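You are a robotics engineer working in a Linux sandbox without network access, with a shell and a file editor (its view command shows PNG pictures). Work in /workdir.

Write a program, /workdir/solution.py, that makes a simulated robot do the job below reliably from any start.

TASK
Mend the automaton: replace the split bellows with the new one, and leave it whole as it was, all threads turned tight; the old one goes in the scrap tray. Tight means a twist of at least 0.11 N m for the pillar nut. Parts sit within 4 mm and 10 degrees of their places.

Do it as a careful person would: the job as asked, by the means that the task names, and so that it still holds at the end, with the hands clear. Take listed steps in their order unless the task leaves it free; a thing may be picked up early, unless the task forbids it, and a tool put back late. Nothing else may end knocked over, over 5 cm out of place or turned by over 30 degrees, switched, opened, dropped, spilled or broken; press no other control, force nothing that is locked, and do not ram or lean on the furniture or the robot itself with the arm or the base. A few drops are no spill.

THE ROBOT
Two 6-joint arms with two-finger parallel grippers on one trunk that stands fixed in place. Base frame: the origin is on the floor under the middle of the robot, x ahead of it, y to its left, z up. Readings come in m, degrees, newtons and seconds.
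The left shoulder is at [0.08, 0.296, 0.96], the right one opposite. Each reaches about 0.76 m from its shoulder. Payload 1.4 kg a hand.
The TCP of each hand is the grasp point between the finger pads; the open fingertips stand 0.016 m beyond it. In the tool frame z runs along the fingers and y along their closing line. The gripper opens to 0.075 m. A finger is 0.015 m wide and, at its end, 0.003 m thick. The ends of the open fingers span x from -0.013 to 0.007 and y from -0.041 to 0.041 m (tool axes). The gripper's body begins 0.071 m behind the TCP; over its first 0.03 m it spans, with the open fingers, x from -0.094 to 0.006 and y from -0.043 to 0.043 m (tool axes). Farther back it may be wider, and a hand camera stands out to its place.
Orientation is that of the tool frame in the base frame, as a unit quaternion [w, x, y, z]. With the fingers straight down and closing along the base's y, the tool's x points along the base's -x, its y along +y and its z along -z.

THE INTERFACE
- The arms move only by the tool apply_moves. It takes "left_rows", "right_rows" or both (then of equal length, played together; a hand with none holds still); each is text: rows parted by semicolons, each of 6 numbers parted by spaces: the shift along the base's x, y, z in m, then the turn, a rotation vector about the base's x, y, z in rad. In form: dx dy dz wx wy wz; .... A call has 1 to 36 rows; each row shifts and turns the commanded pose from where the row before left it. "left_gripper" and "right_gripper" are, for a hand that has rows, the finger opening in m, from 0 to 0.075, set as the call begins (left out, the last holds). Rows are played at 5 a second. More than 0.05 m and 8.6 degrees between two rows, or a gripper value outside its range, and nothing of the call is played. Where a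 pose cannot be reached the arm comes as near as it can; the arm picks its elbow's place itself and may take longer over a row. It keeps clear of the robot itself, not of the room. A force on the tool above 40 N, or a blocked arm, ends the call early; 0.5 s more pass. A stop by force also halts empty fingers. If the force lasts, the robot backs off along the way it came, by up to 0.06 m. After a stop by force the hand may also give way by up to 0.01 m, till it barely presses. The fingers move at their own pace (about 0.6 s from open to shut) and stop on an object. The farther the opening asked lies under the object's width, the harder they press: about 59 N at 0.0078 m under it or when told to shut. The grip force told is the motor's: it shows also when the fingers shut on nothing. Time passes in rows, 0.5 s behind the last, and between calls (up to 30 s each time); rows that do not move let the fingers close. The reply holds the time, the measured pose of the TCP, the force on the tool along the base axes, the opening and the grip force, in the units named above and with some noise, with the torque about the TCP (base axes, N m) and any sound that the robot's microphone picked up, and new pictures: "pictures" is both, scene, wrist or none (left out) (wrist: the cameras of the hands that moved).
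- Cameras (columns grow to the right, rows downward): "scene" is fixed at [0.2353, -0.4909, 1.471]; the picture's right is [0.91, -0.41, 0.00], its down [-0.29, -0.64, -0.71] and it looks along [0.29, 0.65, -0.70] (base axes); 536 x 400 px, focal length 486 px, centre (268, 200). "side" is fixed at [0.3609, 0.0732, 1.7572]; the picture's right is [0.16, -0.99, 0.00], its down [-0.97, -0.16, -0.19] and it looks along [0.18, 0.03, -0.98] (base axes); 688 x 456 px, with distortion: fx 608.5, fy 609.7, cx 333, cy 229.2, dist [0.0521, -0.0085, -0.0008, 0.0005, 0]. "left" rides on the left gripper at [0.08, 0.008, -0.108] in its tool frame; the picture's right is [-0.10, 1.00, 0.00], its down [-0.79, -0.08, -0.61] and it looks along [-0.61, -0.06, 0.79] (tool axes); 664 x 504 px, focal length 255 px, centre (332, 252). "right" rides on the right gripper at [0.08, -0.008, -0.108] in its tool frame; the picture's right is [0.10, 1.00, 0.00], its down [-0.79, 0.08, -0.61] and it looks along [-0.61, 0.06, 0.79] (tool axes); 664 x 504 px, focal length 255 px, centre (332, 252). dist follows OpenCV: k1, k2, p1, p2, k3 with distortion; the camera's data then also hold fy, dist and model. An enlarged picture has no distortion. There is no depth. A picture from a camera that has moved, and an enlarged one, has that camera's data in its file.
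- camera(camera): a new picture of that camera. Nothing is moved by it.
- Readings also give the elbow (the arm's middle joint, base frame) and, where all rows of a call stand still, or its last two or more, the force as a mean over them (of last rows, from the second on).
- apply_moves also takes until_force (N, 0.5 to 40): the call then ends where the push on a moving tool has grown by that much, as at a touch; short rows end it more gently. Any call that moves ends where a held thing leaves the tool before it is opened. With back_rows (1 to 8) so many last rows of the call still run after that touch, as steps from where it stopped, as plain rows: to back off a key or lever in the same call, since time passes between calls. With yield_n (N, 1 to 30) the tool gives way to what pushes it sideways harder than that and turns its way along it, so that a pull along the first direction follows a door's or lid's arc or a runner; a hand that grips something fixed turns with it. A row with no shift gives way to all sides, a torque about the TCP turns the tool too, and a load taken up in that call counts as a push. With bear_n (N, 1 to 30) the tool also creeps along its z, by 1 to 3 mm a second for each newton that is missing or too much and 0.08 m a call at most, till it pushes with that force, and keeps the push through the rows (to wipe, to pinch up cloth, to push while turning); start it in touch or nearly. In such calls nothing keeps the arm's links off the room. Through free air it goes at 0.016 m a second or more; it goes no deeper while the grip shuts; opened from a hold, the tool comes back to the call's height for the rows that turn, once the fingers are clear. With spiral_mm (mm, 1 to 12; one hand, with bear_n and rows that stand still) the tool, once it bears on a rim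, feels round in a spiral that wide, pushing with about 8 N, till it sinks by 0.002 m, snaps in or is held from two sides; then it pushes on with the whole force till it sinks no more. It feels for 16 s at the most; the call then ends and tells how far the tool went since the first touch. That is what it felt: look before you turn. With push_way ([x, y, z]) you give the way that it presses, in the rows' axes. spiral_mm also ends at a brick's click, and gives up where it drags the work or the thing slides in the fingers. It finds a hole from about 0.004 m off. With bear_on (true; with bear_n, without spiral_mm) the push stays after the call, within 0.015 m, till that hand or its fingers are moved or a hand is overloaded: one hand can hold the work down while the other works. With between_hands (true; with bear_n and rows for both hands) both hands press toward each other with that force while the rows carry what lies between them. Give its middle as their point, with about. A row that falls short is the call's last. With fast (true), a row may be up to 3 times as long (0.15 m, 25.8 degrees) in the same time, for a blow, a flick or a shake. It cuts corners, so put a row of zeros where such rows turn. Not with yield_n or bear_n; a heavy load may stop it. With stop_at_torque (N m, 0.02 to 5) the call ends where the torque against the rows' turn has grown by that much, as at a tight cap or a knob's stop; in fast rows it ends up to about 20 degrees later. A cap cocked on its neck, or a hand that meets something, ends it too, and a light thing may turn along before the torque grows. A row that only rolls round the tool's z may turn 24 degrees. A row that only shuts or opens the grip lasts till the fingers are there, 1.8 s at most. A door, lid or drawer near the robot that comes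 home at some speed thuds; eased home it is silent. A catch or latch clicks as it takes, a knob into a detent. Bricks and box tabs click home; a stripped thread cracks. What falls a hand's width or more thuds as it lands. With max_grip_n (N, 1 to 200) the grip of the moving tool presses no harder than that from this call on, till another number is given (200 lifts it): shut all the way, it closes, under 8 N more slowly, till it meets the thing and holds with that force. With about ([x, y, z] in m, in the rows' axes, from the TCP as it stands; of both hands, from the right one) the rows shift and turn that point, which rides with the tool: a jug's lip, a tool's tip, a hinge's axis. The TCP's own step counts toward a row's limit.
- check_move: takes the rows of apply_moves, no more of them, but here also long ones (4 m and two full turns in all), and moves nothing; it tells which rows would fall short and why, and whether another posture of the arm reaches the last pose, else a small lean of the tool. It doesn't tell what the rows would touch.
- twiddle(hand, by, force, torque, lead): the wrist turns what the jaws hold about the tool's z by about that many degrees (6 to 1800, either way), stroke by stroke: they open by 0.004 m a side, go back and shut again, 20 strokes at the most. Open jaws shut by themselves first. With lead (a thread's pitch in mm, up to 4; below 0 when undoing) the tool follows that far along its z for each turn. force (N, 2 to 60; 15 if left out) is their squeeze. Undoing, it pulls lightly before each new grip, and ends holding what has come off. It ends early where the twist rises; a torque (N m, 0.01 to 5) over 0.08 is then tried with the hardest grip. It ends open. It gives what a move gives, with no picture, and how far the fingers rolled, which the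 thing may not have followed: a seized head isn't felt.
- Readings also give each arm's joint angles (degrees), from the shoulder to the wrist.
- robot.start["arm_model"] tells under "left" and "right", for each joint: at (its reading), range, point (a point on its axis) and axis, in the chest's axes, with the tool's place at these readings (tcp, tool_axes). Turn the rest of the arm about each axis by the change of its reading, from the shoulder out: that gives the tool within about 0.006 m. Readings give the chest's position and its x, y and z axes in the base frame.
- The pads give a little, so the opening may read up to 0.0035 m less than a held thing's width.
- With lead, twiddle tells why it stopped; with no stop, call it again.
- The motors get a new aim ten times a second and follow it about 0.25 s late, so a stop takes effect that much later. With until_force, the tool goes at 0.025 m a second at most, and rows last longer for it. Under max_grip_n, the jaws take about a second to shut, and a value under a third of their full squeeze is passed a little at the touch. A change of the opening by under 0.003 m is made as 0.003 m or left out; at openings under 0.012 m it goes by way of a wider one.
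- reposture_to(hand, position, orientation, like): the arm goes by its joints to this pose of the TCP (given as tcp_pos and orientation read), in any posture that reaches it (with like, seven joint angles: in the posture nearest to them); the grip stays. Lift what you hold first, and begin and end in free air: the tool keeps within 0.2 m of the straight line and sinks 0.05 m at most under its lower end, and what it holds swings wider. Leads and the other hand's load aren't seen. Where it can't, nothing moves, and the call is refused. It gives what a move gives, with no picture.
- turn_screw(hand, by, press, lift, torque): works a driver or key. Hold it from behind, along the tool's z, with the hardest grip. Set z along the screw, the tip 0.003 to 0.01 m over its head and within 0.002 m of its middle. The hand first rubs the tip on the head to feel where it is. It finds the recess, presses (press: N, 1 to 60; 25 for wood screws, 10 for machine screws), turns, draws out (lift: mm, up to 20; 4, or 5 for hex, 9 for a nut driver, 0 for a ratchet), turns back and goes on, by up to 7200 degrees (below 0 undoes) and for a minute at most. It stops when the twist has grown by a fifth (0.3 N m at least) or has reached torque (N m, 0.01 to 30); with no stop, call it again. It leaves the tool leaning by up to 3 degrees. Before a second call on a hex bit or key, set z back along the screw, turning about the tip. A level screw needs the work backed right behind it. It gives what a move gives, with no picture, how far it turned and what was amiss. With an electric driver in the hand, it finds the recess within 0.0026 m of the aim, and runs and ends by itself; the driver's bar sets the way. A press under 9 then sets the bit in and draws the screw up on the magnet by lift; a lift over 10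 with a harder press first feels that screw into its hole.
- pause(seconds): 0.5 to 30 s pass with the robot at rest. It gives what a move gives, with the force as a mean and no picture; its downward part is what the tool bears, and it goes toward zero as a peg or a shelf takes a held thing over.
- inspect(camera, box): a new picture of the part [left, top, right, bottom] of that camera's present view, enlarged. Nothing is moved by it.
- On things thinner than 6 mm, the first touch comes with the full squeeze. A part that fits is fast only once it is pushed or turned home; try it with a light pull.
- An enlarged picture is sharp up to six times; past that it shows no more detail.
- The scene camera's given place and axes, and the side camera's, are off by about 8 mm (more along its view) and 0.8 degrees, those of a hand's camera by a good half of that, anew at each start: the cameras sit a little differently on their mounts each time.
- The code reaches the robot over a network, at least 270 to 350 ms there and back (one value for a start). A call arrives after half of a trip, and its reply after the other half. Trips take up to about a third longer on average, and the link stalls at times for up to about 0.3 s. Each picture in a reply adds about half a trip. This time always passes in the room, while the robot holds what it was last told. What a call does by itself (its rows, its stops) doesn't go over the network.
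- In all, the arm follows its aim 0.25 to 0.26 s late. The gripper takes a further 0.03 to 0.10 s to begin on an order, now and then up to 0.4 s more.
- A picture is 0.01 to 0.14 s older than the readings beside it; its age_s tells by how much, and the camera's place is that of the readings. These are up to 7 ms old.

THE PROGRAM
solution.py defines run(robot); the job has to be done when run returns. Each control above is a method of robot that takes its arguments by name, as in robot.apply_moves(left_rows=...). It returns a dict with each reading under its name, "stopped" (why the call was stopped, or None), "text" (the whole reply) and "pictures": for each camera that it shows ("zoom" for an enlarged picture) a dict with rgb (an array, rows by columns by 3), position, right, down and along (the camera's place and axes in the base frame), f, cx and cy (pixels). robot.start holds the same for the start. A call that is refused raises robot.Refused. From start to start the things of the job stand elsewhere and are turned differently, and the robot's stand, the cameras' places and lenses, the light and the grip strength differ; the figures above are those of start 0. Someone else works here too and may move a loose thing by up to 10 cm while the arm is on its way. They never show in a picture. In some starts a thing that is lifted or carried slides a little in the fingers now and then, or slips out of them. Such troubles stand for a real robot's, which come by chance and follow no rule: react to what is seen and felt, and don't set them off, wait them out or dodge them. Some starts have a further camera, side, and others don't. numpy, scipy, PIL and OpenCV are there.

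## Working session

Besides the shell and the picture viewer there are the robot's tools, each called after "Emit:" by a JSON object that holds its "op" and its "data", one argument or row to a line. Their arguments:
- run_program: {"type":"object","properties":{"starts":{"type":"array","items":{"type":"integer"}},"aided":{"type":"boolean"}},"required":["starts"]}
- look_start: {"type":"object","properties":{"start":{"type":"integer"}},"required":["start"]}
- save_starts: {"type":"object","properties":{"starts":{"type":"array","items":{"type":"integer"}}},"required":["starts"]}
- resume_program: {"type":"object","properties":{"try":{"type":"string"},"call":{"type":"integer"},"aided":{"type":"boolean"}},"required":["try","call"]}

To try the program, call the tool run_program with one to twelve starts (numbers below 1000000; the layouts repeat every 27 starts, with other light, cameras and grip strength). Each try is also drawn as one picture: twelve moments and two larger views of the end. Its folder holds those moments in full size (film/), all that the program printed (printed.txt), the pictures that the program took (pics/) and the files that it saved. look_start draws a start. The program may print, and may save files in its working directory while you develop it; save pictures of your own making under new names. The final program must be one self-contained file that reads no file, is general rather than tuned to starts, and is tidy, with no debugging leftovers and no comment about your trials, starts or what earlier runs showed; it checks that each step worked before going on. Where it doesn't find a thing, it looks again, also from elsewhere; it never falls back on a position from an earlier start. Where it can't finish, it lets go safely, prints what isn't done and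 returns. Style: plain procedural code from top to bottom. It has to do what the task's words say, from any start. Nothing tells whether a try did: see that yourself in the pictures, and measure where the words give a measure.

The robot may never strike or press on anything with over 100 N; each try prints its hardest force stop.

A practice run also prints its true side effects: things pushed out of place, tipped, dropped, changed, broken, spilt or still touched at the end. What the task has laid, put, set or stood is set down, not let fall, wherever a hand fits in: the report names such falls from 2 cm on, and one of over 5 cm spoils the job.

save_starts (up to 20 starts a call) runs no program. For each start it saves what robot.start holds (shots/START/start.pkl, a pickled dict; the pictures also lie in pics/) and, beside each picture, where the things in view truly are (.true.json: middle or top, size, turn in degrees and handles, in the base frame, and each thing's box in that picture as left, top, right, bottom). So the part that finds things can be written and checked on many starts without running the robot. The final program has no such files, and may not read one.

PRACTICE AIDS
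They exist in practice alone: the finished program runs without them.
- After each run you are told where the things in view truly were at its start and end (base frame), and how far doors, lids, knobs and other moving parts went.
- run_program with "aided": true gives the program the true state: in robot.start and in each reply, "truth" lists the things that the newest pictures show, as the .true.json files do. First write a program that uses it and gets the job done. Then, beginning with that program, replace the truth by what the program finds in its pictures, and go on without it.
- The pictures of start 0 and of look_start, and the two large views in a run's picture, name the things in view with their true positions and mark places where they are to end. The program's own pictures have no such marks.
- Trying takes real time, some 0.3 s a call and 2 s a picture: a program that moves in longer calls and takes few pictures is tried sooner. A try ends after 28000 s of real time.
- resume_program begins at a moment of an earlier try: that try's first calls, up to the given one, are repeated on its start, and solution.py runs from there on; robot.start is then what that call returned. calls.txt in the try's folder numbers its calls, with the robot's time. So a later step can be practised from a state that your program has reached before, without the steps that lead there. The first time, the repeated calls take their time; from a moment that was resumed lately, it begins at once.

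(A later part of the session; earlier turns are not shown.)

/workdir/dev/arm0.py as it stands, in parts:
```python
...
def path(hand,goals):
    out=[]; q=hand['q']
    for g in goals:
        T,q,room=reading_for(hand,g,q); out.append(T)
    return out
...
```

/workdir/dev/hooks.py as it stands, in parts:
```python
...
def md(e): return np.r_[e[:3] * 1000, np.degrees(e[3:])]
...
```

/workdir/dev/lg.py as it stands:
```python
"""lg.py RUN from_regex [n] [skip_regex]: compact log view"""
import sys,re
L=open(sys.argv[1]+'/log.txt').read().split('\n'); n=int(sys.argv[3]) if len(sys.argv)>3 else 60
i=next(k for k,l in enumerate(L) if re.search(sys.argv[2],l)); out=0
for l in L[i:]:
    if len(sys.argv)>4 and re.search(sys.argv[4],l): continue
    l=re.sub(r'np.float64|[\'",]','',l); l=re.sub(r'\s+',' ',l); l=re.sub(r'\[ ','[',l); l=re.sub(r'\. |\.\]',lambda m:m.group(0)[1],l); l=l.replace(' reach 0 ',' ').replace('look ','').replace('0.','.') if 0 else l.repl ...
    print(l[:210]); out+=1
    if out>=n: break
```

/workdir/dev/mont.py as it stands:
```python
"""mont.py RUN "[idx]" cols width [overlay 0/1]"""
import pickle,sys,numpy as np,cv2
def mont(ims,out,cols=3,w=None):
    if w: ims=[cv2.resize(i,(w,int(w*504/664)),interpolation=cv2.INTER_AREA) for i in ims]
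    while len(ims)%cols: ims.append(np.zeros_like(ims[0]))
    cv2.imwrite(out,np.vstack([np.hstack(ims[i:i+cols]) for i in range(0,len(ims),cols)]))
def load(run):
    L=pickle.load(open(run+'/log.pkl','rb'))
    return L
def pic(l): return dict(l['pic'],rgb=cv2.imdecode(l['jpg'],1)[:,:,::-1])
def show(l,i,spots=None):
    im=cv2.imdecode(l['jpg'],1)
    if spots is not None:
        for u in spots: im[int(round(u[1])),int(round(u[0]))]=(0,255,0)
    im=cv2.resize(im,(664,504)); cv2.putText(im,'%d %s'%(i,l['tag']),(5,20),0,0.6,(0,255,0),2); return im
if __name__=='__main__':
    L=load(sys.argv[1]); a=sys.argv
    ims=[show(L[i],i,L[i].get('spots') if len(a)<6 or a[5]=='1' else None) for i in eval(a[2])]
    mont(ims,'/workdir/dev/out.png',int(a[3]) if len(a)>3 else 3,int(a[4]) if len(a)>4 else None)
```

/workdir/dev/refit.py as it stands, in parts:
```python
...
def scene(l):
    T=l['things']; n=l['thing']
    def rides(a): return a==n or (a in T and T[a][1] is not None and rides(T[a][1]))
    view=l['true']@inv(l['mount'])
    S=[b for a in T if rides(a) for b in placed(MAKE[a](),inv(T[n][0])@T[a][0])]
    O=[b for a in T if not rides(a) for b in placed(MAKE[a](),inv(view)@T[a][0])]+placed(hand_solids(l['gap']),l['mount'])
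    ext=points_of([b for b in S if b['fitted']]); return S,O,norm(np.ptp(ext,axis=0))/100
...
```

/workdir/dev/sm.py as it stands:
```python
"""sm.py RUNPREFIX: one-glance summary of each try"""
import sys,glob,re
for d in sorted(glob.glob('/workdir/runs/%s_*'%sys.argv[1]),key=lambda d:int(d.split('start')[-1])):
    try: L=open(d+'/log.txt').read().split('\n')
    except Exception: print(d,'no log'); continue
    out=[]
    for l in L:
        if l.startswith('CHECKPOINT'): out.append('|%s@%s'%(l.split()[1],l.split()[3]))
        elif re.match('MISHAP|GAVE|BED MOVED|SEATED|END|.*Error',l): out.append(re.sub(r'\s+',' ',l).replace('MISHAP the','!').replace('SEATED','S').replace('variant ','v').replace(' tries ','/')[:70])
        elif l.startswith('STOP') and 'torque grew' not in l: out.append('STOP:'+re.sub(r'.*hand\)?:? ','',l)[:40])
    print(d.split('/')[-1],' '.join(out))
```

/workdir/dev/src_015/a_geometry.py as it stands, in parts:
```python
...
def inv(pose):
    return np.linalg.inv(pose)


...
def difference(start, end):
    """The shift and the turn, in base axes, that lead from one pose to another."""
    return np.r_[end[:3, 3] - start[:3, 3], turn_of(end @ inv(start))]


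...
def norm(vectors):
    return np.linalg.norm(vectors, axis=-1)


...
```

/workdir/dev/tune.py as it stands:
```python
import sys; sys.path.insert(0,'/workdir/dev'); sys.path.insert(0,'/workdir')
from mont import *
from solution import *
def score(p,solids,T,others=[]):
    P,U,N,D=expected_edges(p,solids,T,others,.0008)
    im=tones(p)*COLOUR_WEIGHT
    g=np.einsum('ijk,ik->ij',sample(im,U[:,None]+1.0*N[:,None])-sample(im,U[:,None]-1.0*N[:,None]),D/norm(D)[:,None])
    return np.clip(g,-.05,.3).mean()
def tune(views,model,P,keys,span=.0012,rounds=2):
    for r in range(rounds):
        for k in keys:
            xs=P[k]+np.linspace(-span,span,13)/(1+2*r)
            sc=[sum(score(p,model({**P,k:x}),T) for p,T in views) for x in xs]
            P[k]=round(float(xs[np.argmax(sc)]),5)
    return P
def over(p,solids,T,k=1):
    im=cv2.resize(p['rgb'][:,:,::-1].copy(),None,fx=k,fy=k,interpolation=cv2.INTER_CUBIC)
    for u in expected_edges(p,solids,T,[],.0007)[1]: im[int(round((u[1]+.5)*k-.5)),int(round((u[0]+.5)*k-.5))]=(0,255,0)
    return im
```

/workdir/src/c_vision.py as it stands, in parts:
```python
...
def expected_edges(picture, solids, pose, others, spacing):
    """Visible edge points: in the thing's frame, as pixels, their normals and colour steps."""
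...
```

```bash
cd /workdir && python3 dev/sm.py 017 | cut -c1-420; for s in 0 7 16; do echo "--- $s"; for n in $(grep -n "slipped" runs/017_start$s/log.txt | cut -d: -f1); do sed -n "$((n-7)),$((n))p" runs/017_start$s/log.txt | sed 's/  */ /g' | cut -c1-190; echo; done; done
```

```text
017_start0 |0@32 |1@138 |2@261 |3@368 STOP:the held thing left the tool; the comman ! plate has slipped out of the fingers ! plate can't be found ! plate can't be found ! plate can't be found ! plate can't be found ! plate can't be found GAVE UP the plate can't be found END wall 1288
017_start2 |0@32 |1@135 |2@262 |3@369 |4@406 |5@450 |6@570 S new bellows/0 |7@617 |8@760 S plate/1 |9@814 S left nut/0 |10@949 S right nut/2 END wall 2285
017_start5 |0@33 |1@136 |2@248 |3@355 |4@395 |5@440 ! new bellows is not where it was ! new bellows can't be found ! new bellows can't be found ! new bellows can't be found ! new bellows can't be found ! new bellows can't be found GAVE UP the new bellows can't be found END wall 1193
017_start7 |0@32 |1@137 |2@252 |3@358 |4@395 |5@442 |6@556 S new bellows/0 |7@598 |8@736 S plate/0 |9@797 STOP:the held thing left the tool; the comman ! left nut has slipped out of the fingers S left nut/4 |10@974 STOP:the held thing left the tool; the comman ! right nut has slipped out of the fingers S right nut/0 END wall 2448
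017_start9 |0@32 |1@136 |2@256 |3@371 |4@408 |5@456 |6@579 S new bellows/0 |7@631 |8@767 S plate/4 |9@835 S left nut/0 |10@968 S right nut/3 END wall 2670
017_start12 |0@32 |1@141 |2@257 |3@372 |4@408 |5@455 |6@585 S new bellows/0 |7@630 |8@765 S plate/1 |9@821 S left nut/2 |10@966 S right nut/0 END wall 2415
017_start14 |0@32 |1@134 |2@257 |3@363 |4@397 |5@445 |6@557 S new bellows/3 |7@611 |8@749 S plate/2 |9@808 S left nut/0 |10@939 S right nut/0 END wall 2460
017_start16 |0@32 |1@138 |2@257 STOP:the held thing left the tool; the comman ! right nut has slipped out of the fingers ! right nut can't be found ! right nut can't be found ! right nut can't be found ! right nut can't be found ! right nut can't be found GAVE UP the right nut can't be found END wall 1191
--- 0
 lift t 729.7 pinch [-0.2 30.9 66.6] yaw 90 lag [-4.7 1.2 6.3] F [0.5, 0.1, -2.2] Tz 0.04 gap 0.0455 thing [-0.2 -0.1 60.7 0.1 0.2 -0. ] 
 lift t 731.9 pinch [-0.6 31.7 73.4] yaw 90 lag [-3.8 0.5 15.1] F [0.3, -0.8, -3.8] Tz 0.07 gap 0.0455 thing [-0.5 0.8 67.3 0.6 0.8 0.3] 
 lift t 734.1 pinch [-3.1 32. 91.2] yaw 90 lag [-0.3 -0.7 14.2] F [1.7, 0.4, -2.1] Tz 0.05 gap 0.0455 thing [-3.1 1.1 85.1 0.6 0.6 0.1] 
 lift t 735.8 pinch [ 0.3 32.7 99.5] yaw 90 lag [-0.3 -2.4 13. ] F [-1.2, 0.5, -1.9] Tz 0.01 gap 0.0455 thing [ 0.1 1.7 93.5 0.5 0. -0.4] 
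SPOT [-130.34 4.8 0. -0.01 0. -0.43]
 go height 0.095
STOP stopped in row 7 (left hand): the held thing left the tool; the commanded pose is now the measured one []
MISHAP the plate has slipped out of the fingers

--- 7
 lift t 1329.0 pinch [-79. 130. 31.1] yaw -16 lag [ 3.9 -2. 7.6] F [0.3, -0.2, -1.0] Tz 0.0 gap 0.0236 thing [-81.1 130.6 17. -0. 0. -0.4] 
 lift t 1330.9 pinch [-79.7 130.4 42. ] yaw -16 lag [ 5.1 -2.2 5.6] F [0.0, -0.1, -1.1] Tz 0.0 gap 0.0236 thing [-81.8 130.9 27.9 -0.1 -0.1 -0.4] 
 lift t 1332.6 pinch [-78. 131.2 46.5] yaw -16 lag [ 4.4 -3.2 7.2] F [-0.2, 0.5, -1.7] Tz 0.0 gap 0.0236 thing [-80. 131.8 32.4 -0.1 -0.1 -0.4] 
 #179 look l left nut q 0.98 reach 0.002 [ 0.7 -0.2 -0.5 -0.3 -0.5 -0.3]
 TR [('pillar nu', [0.453, 0.22, 0.778], 129.0, 0), ('pillar nu', [0.43, -0.02, 0.747], 63.0, 0), ('movement ', [0.53, 0.09, 0.779], -90.0, 0)]
 go height 0.050
STOP stopped in row 8 (left hand): the held thing left the tool; the commanded pose is now the measured one []
MISHAP the left nut has slipped out of the fingers

 #221 look l right nut q 0.96 reach 0.005 [-0.5 -1.8 0.1 -1.6 -0.7 -0.2]
 round t 1658.4 pinch [-101.4 -108.7 13.8] yaw -50 lag [-0.8 -0.9 -1.4] F [-2.0, 1.9, 0.6] Tz 0.0 gap 0.0318 thing [-101.4 -108.5 2.6 -0. -0. -4.6] 
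 closed t 1659.9 pinch [-101.4 -109. 13.9] yaw -50 lag [-0.8 -0.6 -1.4] F [-1.4, 1.0, 0.0] Tz 0.0 gap 0.0226 thing [-101.4 -108.5 2.6 -0. -0. -4.6] 
 lift t 1661.8 pinch [-104.6 -105.7 15.2] yaw -50 lag [ 2.3 -3.7 5. ] F [1.6, -0.5, -2.1] Tz 0.0 gap 0.0226 thing [-105. -105.3 4. 0.6 0.9 -4.6] 
 lift t 1663.9 pinch [-101.3 -109.5 29.8] yaw -50 lag [ 2.1 -3.1 5. ] F [0.5, -1.1, -1.1] Tz -0.01 gap 0.0226 thing [-101.5 -109.2 18.6 0.1 -0.1 -4.8] 
STOP stopped in row 5 (left hand): the held thing left the tool; the commanded pose is now the measured one []
 lift t 1666.6 pinch [ -99.8 -111. 39.2] yaw -50 lag [0. 0. 0.] F [0.7, -0.1, -0.4] Tz 0.03 gap 0.0 thing [-100. -110.8 28. -0.5 -0.3 -4.6] 
MISHAP the right nut has slipped out of the fingers

--- 16
 #75 look l right nut q 0.98 reach 0.003 [-0.3 -0.4 0.2 -0. -0.2 0. ]
 rise 5.11 (thought 4.89)
 TR [('pillar nu', [0.391, 0.167, 0.747], 172.0, 0), ('pillar nu', [0.479, -0.023, 0.816], -30.0, 0), ('movement ', [0.478, 0.039, 0.779], -90.0, 0)]
 lift t 677.4 pinch [ -0.6 -62.1 88.6] yaw 22 lag [0.5 0.1 0.7] F [-0.4, -0.4, -0.6] Tz 0.0 gap 0.0225 thing [ 0.5 -61.6 76. 0.2 0.3 0. ] 
 lift t 679.3 pinch [ -2.5 -61.6 94.1] yaw 22 lag [ 2. -1. 4.5] F [-1.4, 2.2, -1.8] Tz -0.02 gap 0.0225 thing [ -1.4 -61. 81.5 0.5 0.4 -0. ] 
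STOP stopped in row 6 (left hand): the held thing left the tool; the commanded pose is now the measured one []
 lift t 681.6 pinch [ 0.7 -62.7 110.3] yaw 22 lag [0. 0. 0.] F [-8.8, 7.8, -1.3] Tz 0.03 gap 0.0022 thing [ 2. -62.2 97.7 -0.2 -0.3 0.1] 
MISHAP the right nut has slipped out of the fingers
```

View /workdir/runs/017_start16/film.png

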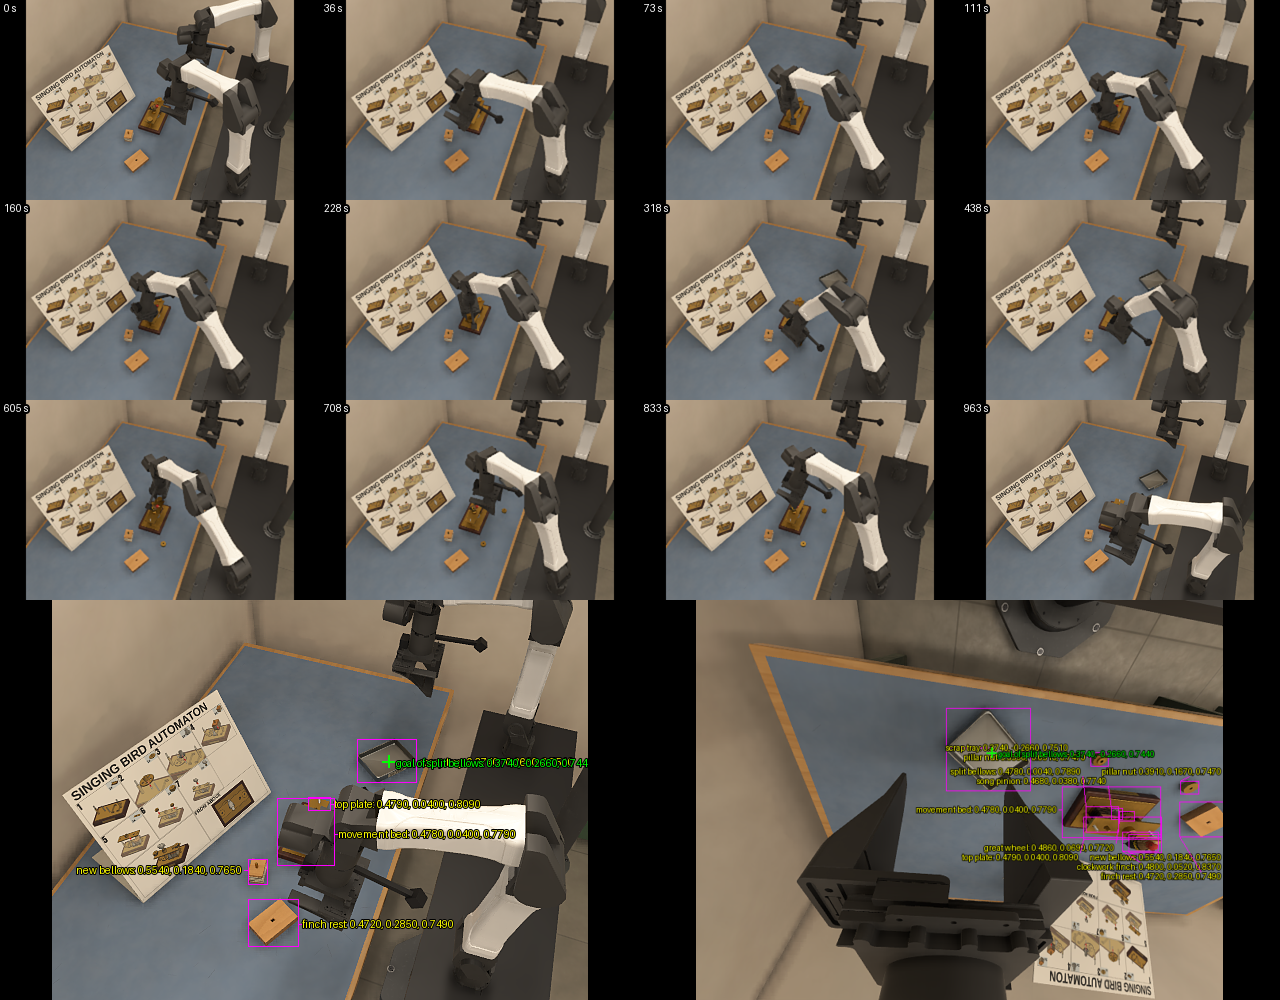

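```bash
cd /workdir
python3 - <<'E'
import pickle,sys,glob
sys.path.insert(0,'dev')
from tune import *
for s in (0,2,5,7,9,12,14,16):
    L=pickle.load(open(f'runs/017_start{s}/log.pkl','rb'))
    out=[];n_=0
    for i,l in enumerate(L):
        n=l.get('thing')
        if n and l['things'][n][1] in ('left','right'):
            d=md(difference(inv(l['mount'])@l['prior'],inv(l['mount'])@l['pose'])); n_+=1
            if norm(d[:3])>2.2 or norm(d[3:])>4 or l['quality']<.72: out.append('#%d %s%s q%.2f %s'%(i,n[0],n[-1],l['quality'],d.round(0).astype(int)))
    print(s,n_,' '.join(out))
    if s in (0,16): print([(t['name'],t['centre'],t['yaw'],t['tilt']) for t in L[-1]['truth'] if 'tilt' in t and ('nut' in t['name'] or 'finch' in t['name'] or 'plate' in t['name'])])
E
python3 dev/lg.py runs/017_start16 "slipped" 40 "TR|go h" | cut -c1-110 | head -36;  python3 dev/lg.py runs/017_start5 "juggle new" 34 "TR|go h" | cut -c1-110
```

```text
0 5 
[('top plate', [0.447, 0.146, 0.749], -92.0, 170), ('pillar nut', [0.54, 0.289, 0.747], -159.0, 0), ('pillar nut', [0.496, -0.016, 0.747], -157.0, 0), ('clockwork finch', [0.367, 0.237, 0.75], 39.0, 85), ('finch rest', [0.554, 0.423, 0.749], -87.0, 0)]
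2 25 
5 7 
7 26 
9 25 
12 25 #86 pe q1.00 [ 1  0 -2  1  1  0] #104 ns q0.90 [-2  0  2  0 -2  0] #166 pe q-1.00 [0 0 0 0 0 0]
14 25 
16 4 
[('top plate', [0.479, 0.04, 0.809], -90.0, 0), ('pillar nut', [0.391, 0.167, 0.747], 172.0, 0), ('pillar nut', [0.359, -0.051, 0.747], -115.0, 180), ('clockwork finch', [0.48, 0.052, 0.837], -90.0, 0), ('finch rest', [0.472, 0.285, 0.749], -117.0, 0)]
MISHAP the right nut has slipped out of the fingers
===== lay_aside right nut 681.6
 #76 l bed q 0.84 reach 0.012 [0 -0.7 -0.5 0.2 -0.2 0.2]
 #77 l right nut q -1.00 reach 0.012 [0 0 0 0 0 0]
 #78 l right nut q -1.00 reach 0.025 [0 0 0 0 0 0]
 #79 l bed q 0.81 reach 0.005 [-0.5 -0.1 0.1 0.1 -0.2 0.1]
 #80 l right nut q 0.40 reach 0.005 [-3.3 0.5 -3.6 0.3 2 -0.5]
 #81 l right nut q 0.49 reach 0.015 [-5.5 12.2 -1.1 -4.9 6.2 -1 ]
 #82 l bed q 0.84 reach 0.005 [1.6 0.4 -0.5 0.1 0.1 0 ]
 #83 l right nut q 0.62 reach 0.005 [-3.4 6.3 -5.2 -3.7 1.5 -1.8]
 #84 l right nut q 0.41 reach 0.015 [-2.8 12.7 -5.9 -9.3 3.9 1.5]
 #85 l bed q 0.86 reach 0.005 [-0.9 1.2 -1.6 -0.5 -0.6 -0.2]
 #86 l right nut q 0.07 reach 0.005 [-1.6 3.1 -3.9 -3.8 -0.8 0.7]
 #87 l right nut q 0.06 reach 0.015 [-1.2 3.5 -4.2 -2.9 -0.9 -0.1]
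 #88 l bed q 0.95 reach 0.005 [-0.3 2.2 0.5 -0.1 -0.3 -0.1]
 #89 l right nut q -1.00 reach 0.005 [0 0 0 0 -0 -0]
 #90 l right nut q -1.00 reach 0.015 [0 0 0 0 -0 -0]
 #91 l bed q 0.88 reach 0.012 [-0.5 1.1 1.1 -0.5 0.2 -0.1]
 #93 l bed q 0.95 reach 0.012 [-0.6 0.8 -0.4 -0.3 -0.3 -0.2]
 comb 0.11 [576.36 195.82 165 ]
 comb 0.10 [332.36 -72.18 0 ]
 #95 l right nut q 0.61 reach 0.015 [-15.4 0.9 15.5 2.5 1.7 1.3]
 #96 l right nut q -1.00 reach 0.015 [0 0 0 0 0 -0]
 #97 l bed q 0.91 reach 0.012 [-0.2 0.1 -0.4 -0.4 -0.2 -0.2]
 comb 0.11 [576.36 179.82 15 ]
 comb 0.10 [432.36 -172.18 45 ]
 #99 l right nut q 0.56 reach 0.015 [-7.5 -4.5 11.5 -0 -1.7 1.4]
 #100 l right nut q -1.00 reach 0.015 [0 0 0 0 0 0]
MISHAP the right nut cant be found
===== lay_aside right nut 732.3
 #101 l bed q 0.90 reach 0.012 [-0.4 1.8 -0.5 -0.3 -0.2 -0 ]
 #102 l right nut q -1.00 reach 0.012 [0 0 0 0 -0 0]
 #103 l right nut q -1.00 reach 0.025 [0 0 0 0 -0 0]
 #104 l bed q 0.79 reach 0.005 [-0.3 1.2 -0.8 -0.4 -0.2 -0 ]
 #105 l right nut q 0.03 reach 0.005 [0.7 0.5 0.1 3.8 0.1 -0.2]
 #106 l right nut q 0.12 reach 0.015 [0.4 7.6 -5.6 -7.2 -0.1 -0.1]
===== juggle new bellows 750.8
HOLD new bellows yaw -10 tilt 20 ease 1
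 #98 l bed q -1.00 reach 0.012 [0 -0 0 -0 -0 0]
 #99 l new bellows q 0.00 reach 0.012 [0.1 0.1 0 -0 0 -0 ]
 #100 l new bellows q 0.00 reach 0.025 [-0.3 -0 -0.1 0 -0 0 ]
 #101 l new bellows q 0.00 reach 0.05 [0 -0 0 -0 -0 -0]
MISHAP the new bellows is not where it was
===== juggle new bellows 835.6
 #102 l bed q -1.00 reach 0.012 [0 0 -0 -0 -0 0]
 #103 l bed q -1.00 reach 0.025 [0 0 -0 -0 -0 0]
 #104 l bed q -1.00 reach 0.05 [0 0 -0 -0 -0 0]
 comb 0.19 [476.74 82.99 -0.11]
 comb 0.10 [228.74 -169.01 -30.11]
 comb 0.10 [228.74 -69.01 29.89]
 #106 l bed q 0.97 reach 0.015 [-1.9 3 -0.7 -0.2 -0.1 0 ]
FOUND bed [478.67 80.01 741.75 0 0 -0.11]
 #107 l new bellows q 0.00 reach 0.012 [0 0 0 -0 0 0]
 #108 l new bellows q 0.00 reach 0.025 [0 0 0 -0 0 0]
 #109 l bed q 1.00 reach 0.012 [-0.1 -0.4 -0.6 -0.3 -0.2 -0 ]
 comb 0.18 [670.77 276.69 -165 ]
 comb 0.17 [742.77 4.69 105 ]
 comb 0.16 [742.77 296.69 -165 ]
 #111 l new bellows q 0.44 reach 0.015 [1.1 0.6 0.6 -4.3 -1.3 0.2]
 #112 l new bellows q 0.19 reach 0.015 [9.2 -5.4 -7.7 -0 -2.6 -0.1]
 #113 l new bellows q 0.25 reach 0.015 [11.4 3.4 5.5 -4 -2.3 0.2]
MISHAP the new bellows cant be found
===== juggle new bellows 863.8
 #114 l bed q 1.00 reach 0.012 [-0.6 0.7 -0.6 -0.4 -0.2 -0.1]
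 #115 l new bellows q 0.04 reach 0.012 [8.5 7 2.6 -1.3 -0.2 -5.5]
 #116 l new bellows q 0.33 reach 0.025 [9.2 16 3.7 -4.3 -1 -4.8]
 #117 l bed q 1.00 reach 0.012 [-0.3 -0.1 -0.1 -0.1 -0 -0.1]
 comb 0.17 [670.77 276.69 -165 ]
 comb 0.17 [742.77 4.69 105 ]
 comb 0.16 [738.77 296.69 15 ]
```

```bash
cd /workdir && grep -n -E "FOUND|comb|new bellows" runs/017_start5/log.txt | head -8 | cut -c1-120; python3 - <<'E'
import pickle
L=pickle.load(open('runs/017_start5/log.pkl','rb'))
print([i for i,l in enumerate(L) if l.get('thing')=='new bellows'][:3])
E
python3 dev/mont.py runs/017_start5 "[18,19,20,110,118,99]" 3 500 1
```

```text
6:   comb 0.27 [486.  72.   0.]
7:   comb 0.10 [486. 104.   6.]
8:   comb 0.10 [ 210. -200.  -30.]
10:FOUND bed [478.74  80.99 741.07  -0.    -0.    -0.11]
22:   comb 0.20 [736.74  12.99 105.  ]
23:   comb 0.19 [672.74 276.99 120.  ]
24:   comb 0.17 [684.74 212.99 105.  ]
25:  #19 look l new bellows q 0.38 reach 0.015 [16.1 -2.7 -6.4 -0.6 -6.8 -2.8]
[19, 20, 99]
```

View /workdir/dev/out.png

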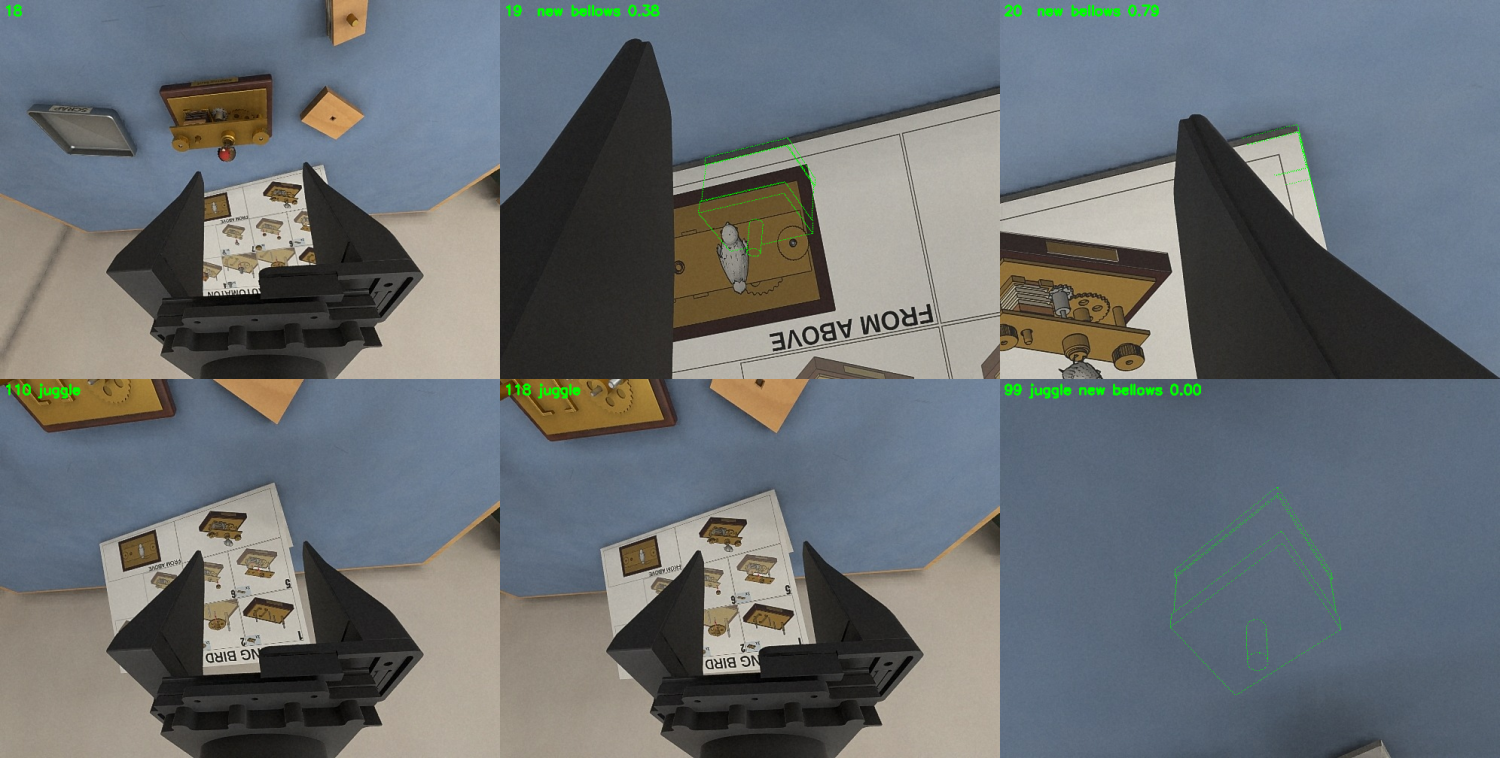

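```bash
cd /workdir
cp -r src dev/src_017; python3 - <<'E'
import sys,re,glob; sys.path.insert(0,'dev')
from refit import *
for s in (0,2,5,7,9,12,14,16):
    r=f'runs/017_start{s}'; L=load(r); T=open(r+'/log.txt').read().split('\n'); out=[]
    for k,l in enumerate(T):
        if l.startswith('FOUND'):
            i=int(re.search(r'#(\d+)',T[k-1]).group(1)); S,O,sp=scene(L[i]); p=pic(L[i])
            out.append('%s q%.2f n%d/%d'%(L[i]['thing'][:5],L[i]['quality'],len(expected_edges(p,S,L[i]['pose'],O,sp)[0]),len(expected_edges(p,S,L[i]['pose'],[],sp)[0])))
    print(s,out)
E
grep -n "CHECKPOINT" runs/017_start16/log.txt; grep -n -B1 -A1 " 681\.[0-9] s\| 679\.[0-9] s" runs/017_start16/calls.txt | head; python3 dev/mont.py runs/017_start16 "[92,94,98]" 3 664 0
```

```text
0 ['bed q0.98 n952/980', 'new b q0.98 n696/790']
2 ['bed q0.97 n772/772', 'new b q0.99 n784/784', 'tray q0.89 n620/620']
5 ['bed q0.98 n825/825', 'new b q0.79 n375/844', 'tray q0.90 n717/717', 'bed q0.97 n753/753']
7 ['bed q0.97 n879/892', 'new b q0.99 n840/840', 'tray q0.87 n672/672']
9 ['bed q0.98 n899/899', 'new b q0.98 n789/789', 'tray q0.92 n584/584']
12 ['bed q0.97 n899/899', 'new b q0.99 n836/836', 'tray q0.90 n715/715']
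14 ['bed q0.97 n889/909', 'new b q0.94 n769/769', 'tray q0.88 n622/622']
16 ['bed q0.98 n831/831', 'new b q0.94 n842/842']
27:CHECKPOINT 0 call 32 wall 77
80:CHECKPOINT 1 call 138 wall 429
175:CHECKPOINT 2 call 257 wall 575
339-339 677.4 s apply_moves
340:340 679.3 s apply_moves
341:341 681.6 s apply_moves
342-342 683.4 s apply_moves
```

View /workdir/dev/out.png

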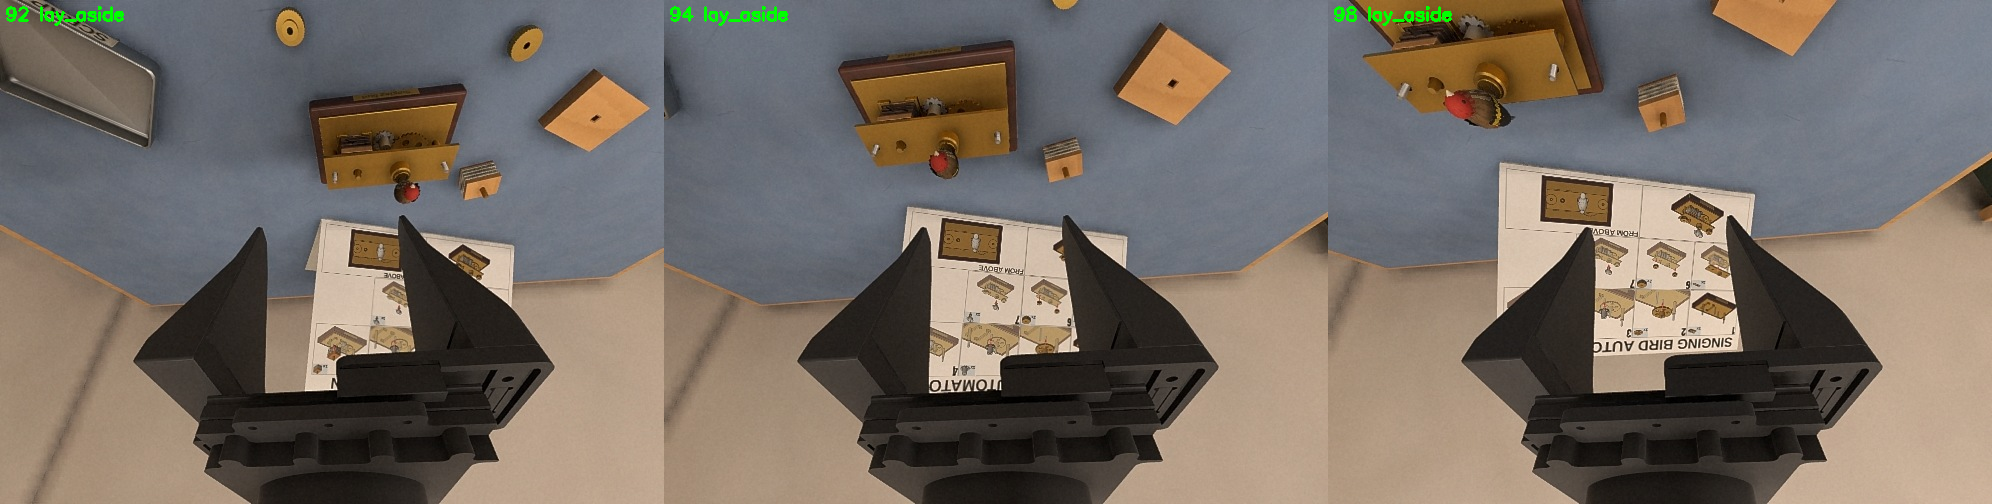

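```bash
cd /workdir && wc -l src/*.py && ls dev && ls
```

```text
  163 src/a_geometry.py
  133 src/b_models.py
  216 src/c_vision.py
  161 src/d_arm.py
  140 src/e_sight.py
  478 src/f_moves.py
  205 src/g_job.py
 1496 total
arm0.py
base0.py
e1.py
e2.py
e3.py
e4.py
e5.py
e6.py
e7.py
e8.py
e9.py
geo0.py
hooks.py
kin.py
lg.py
lib4.py
lib6.py
m_scene0.png
m_scene1.png
m_side0.png
m_side1.png
mk.py
mk.sh
mont.py
out.png
q.py
refit.py
sm.py
src_014
src_015
src_017
t_col.py
t_comb.py
t_gate.py
t_plan.py
t_plate.py
t_tray.py
tune.py
vis0.py
dev
pics
runs
shots
solution.py
src
start0
```

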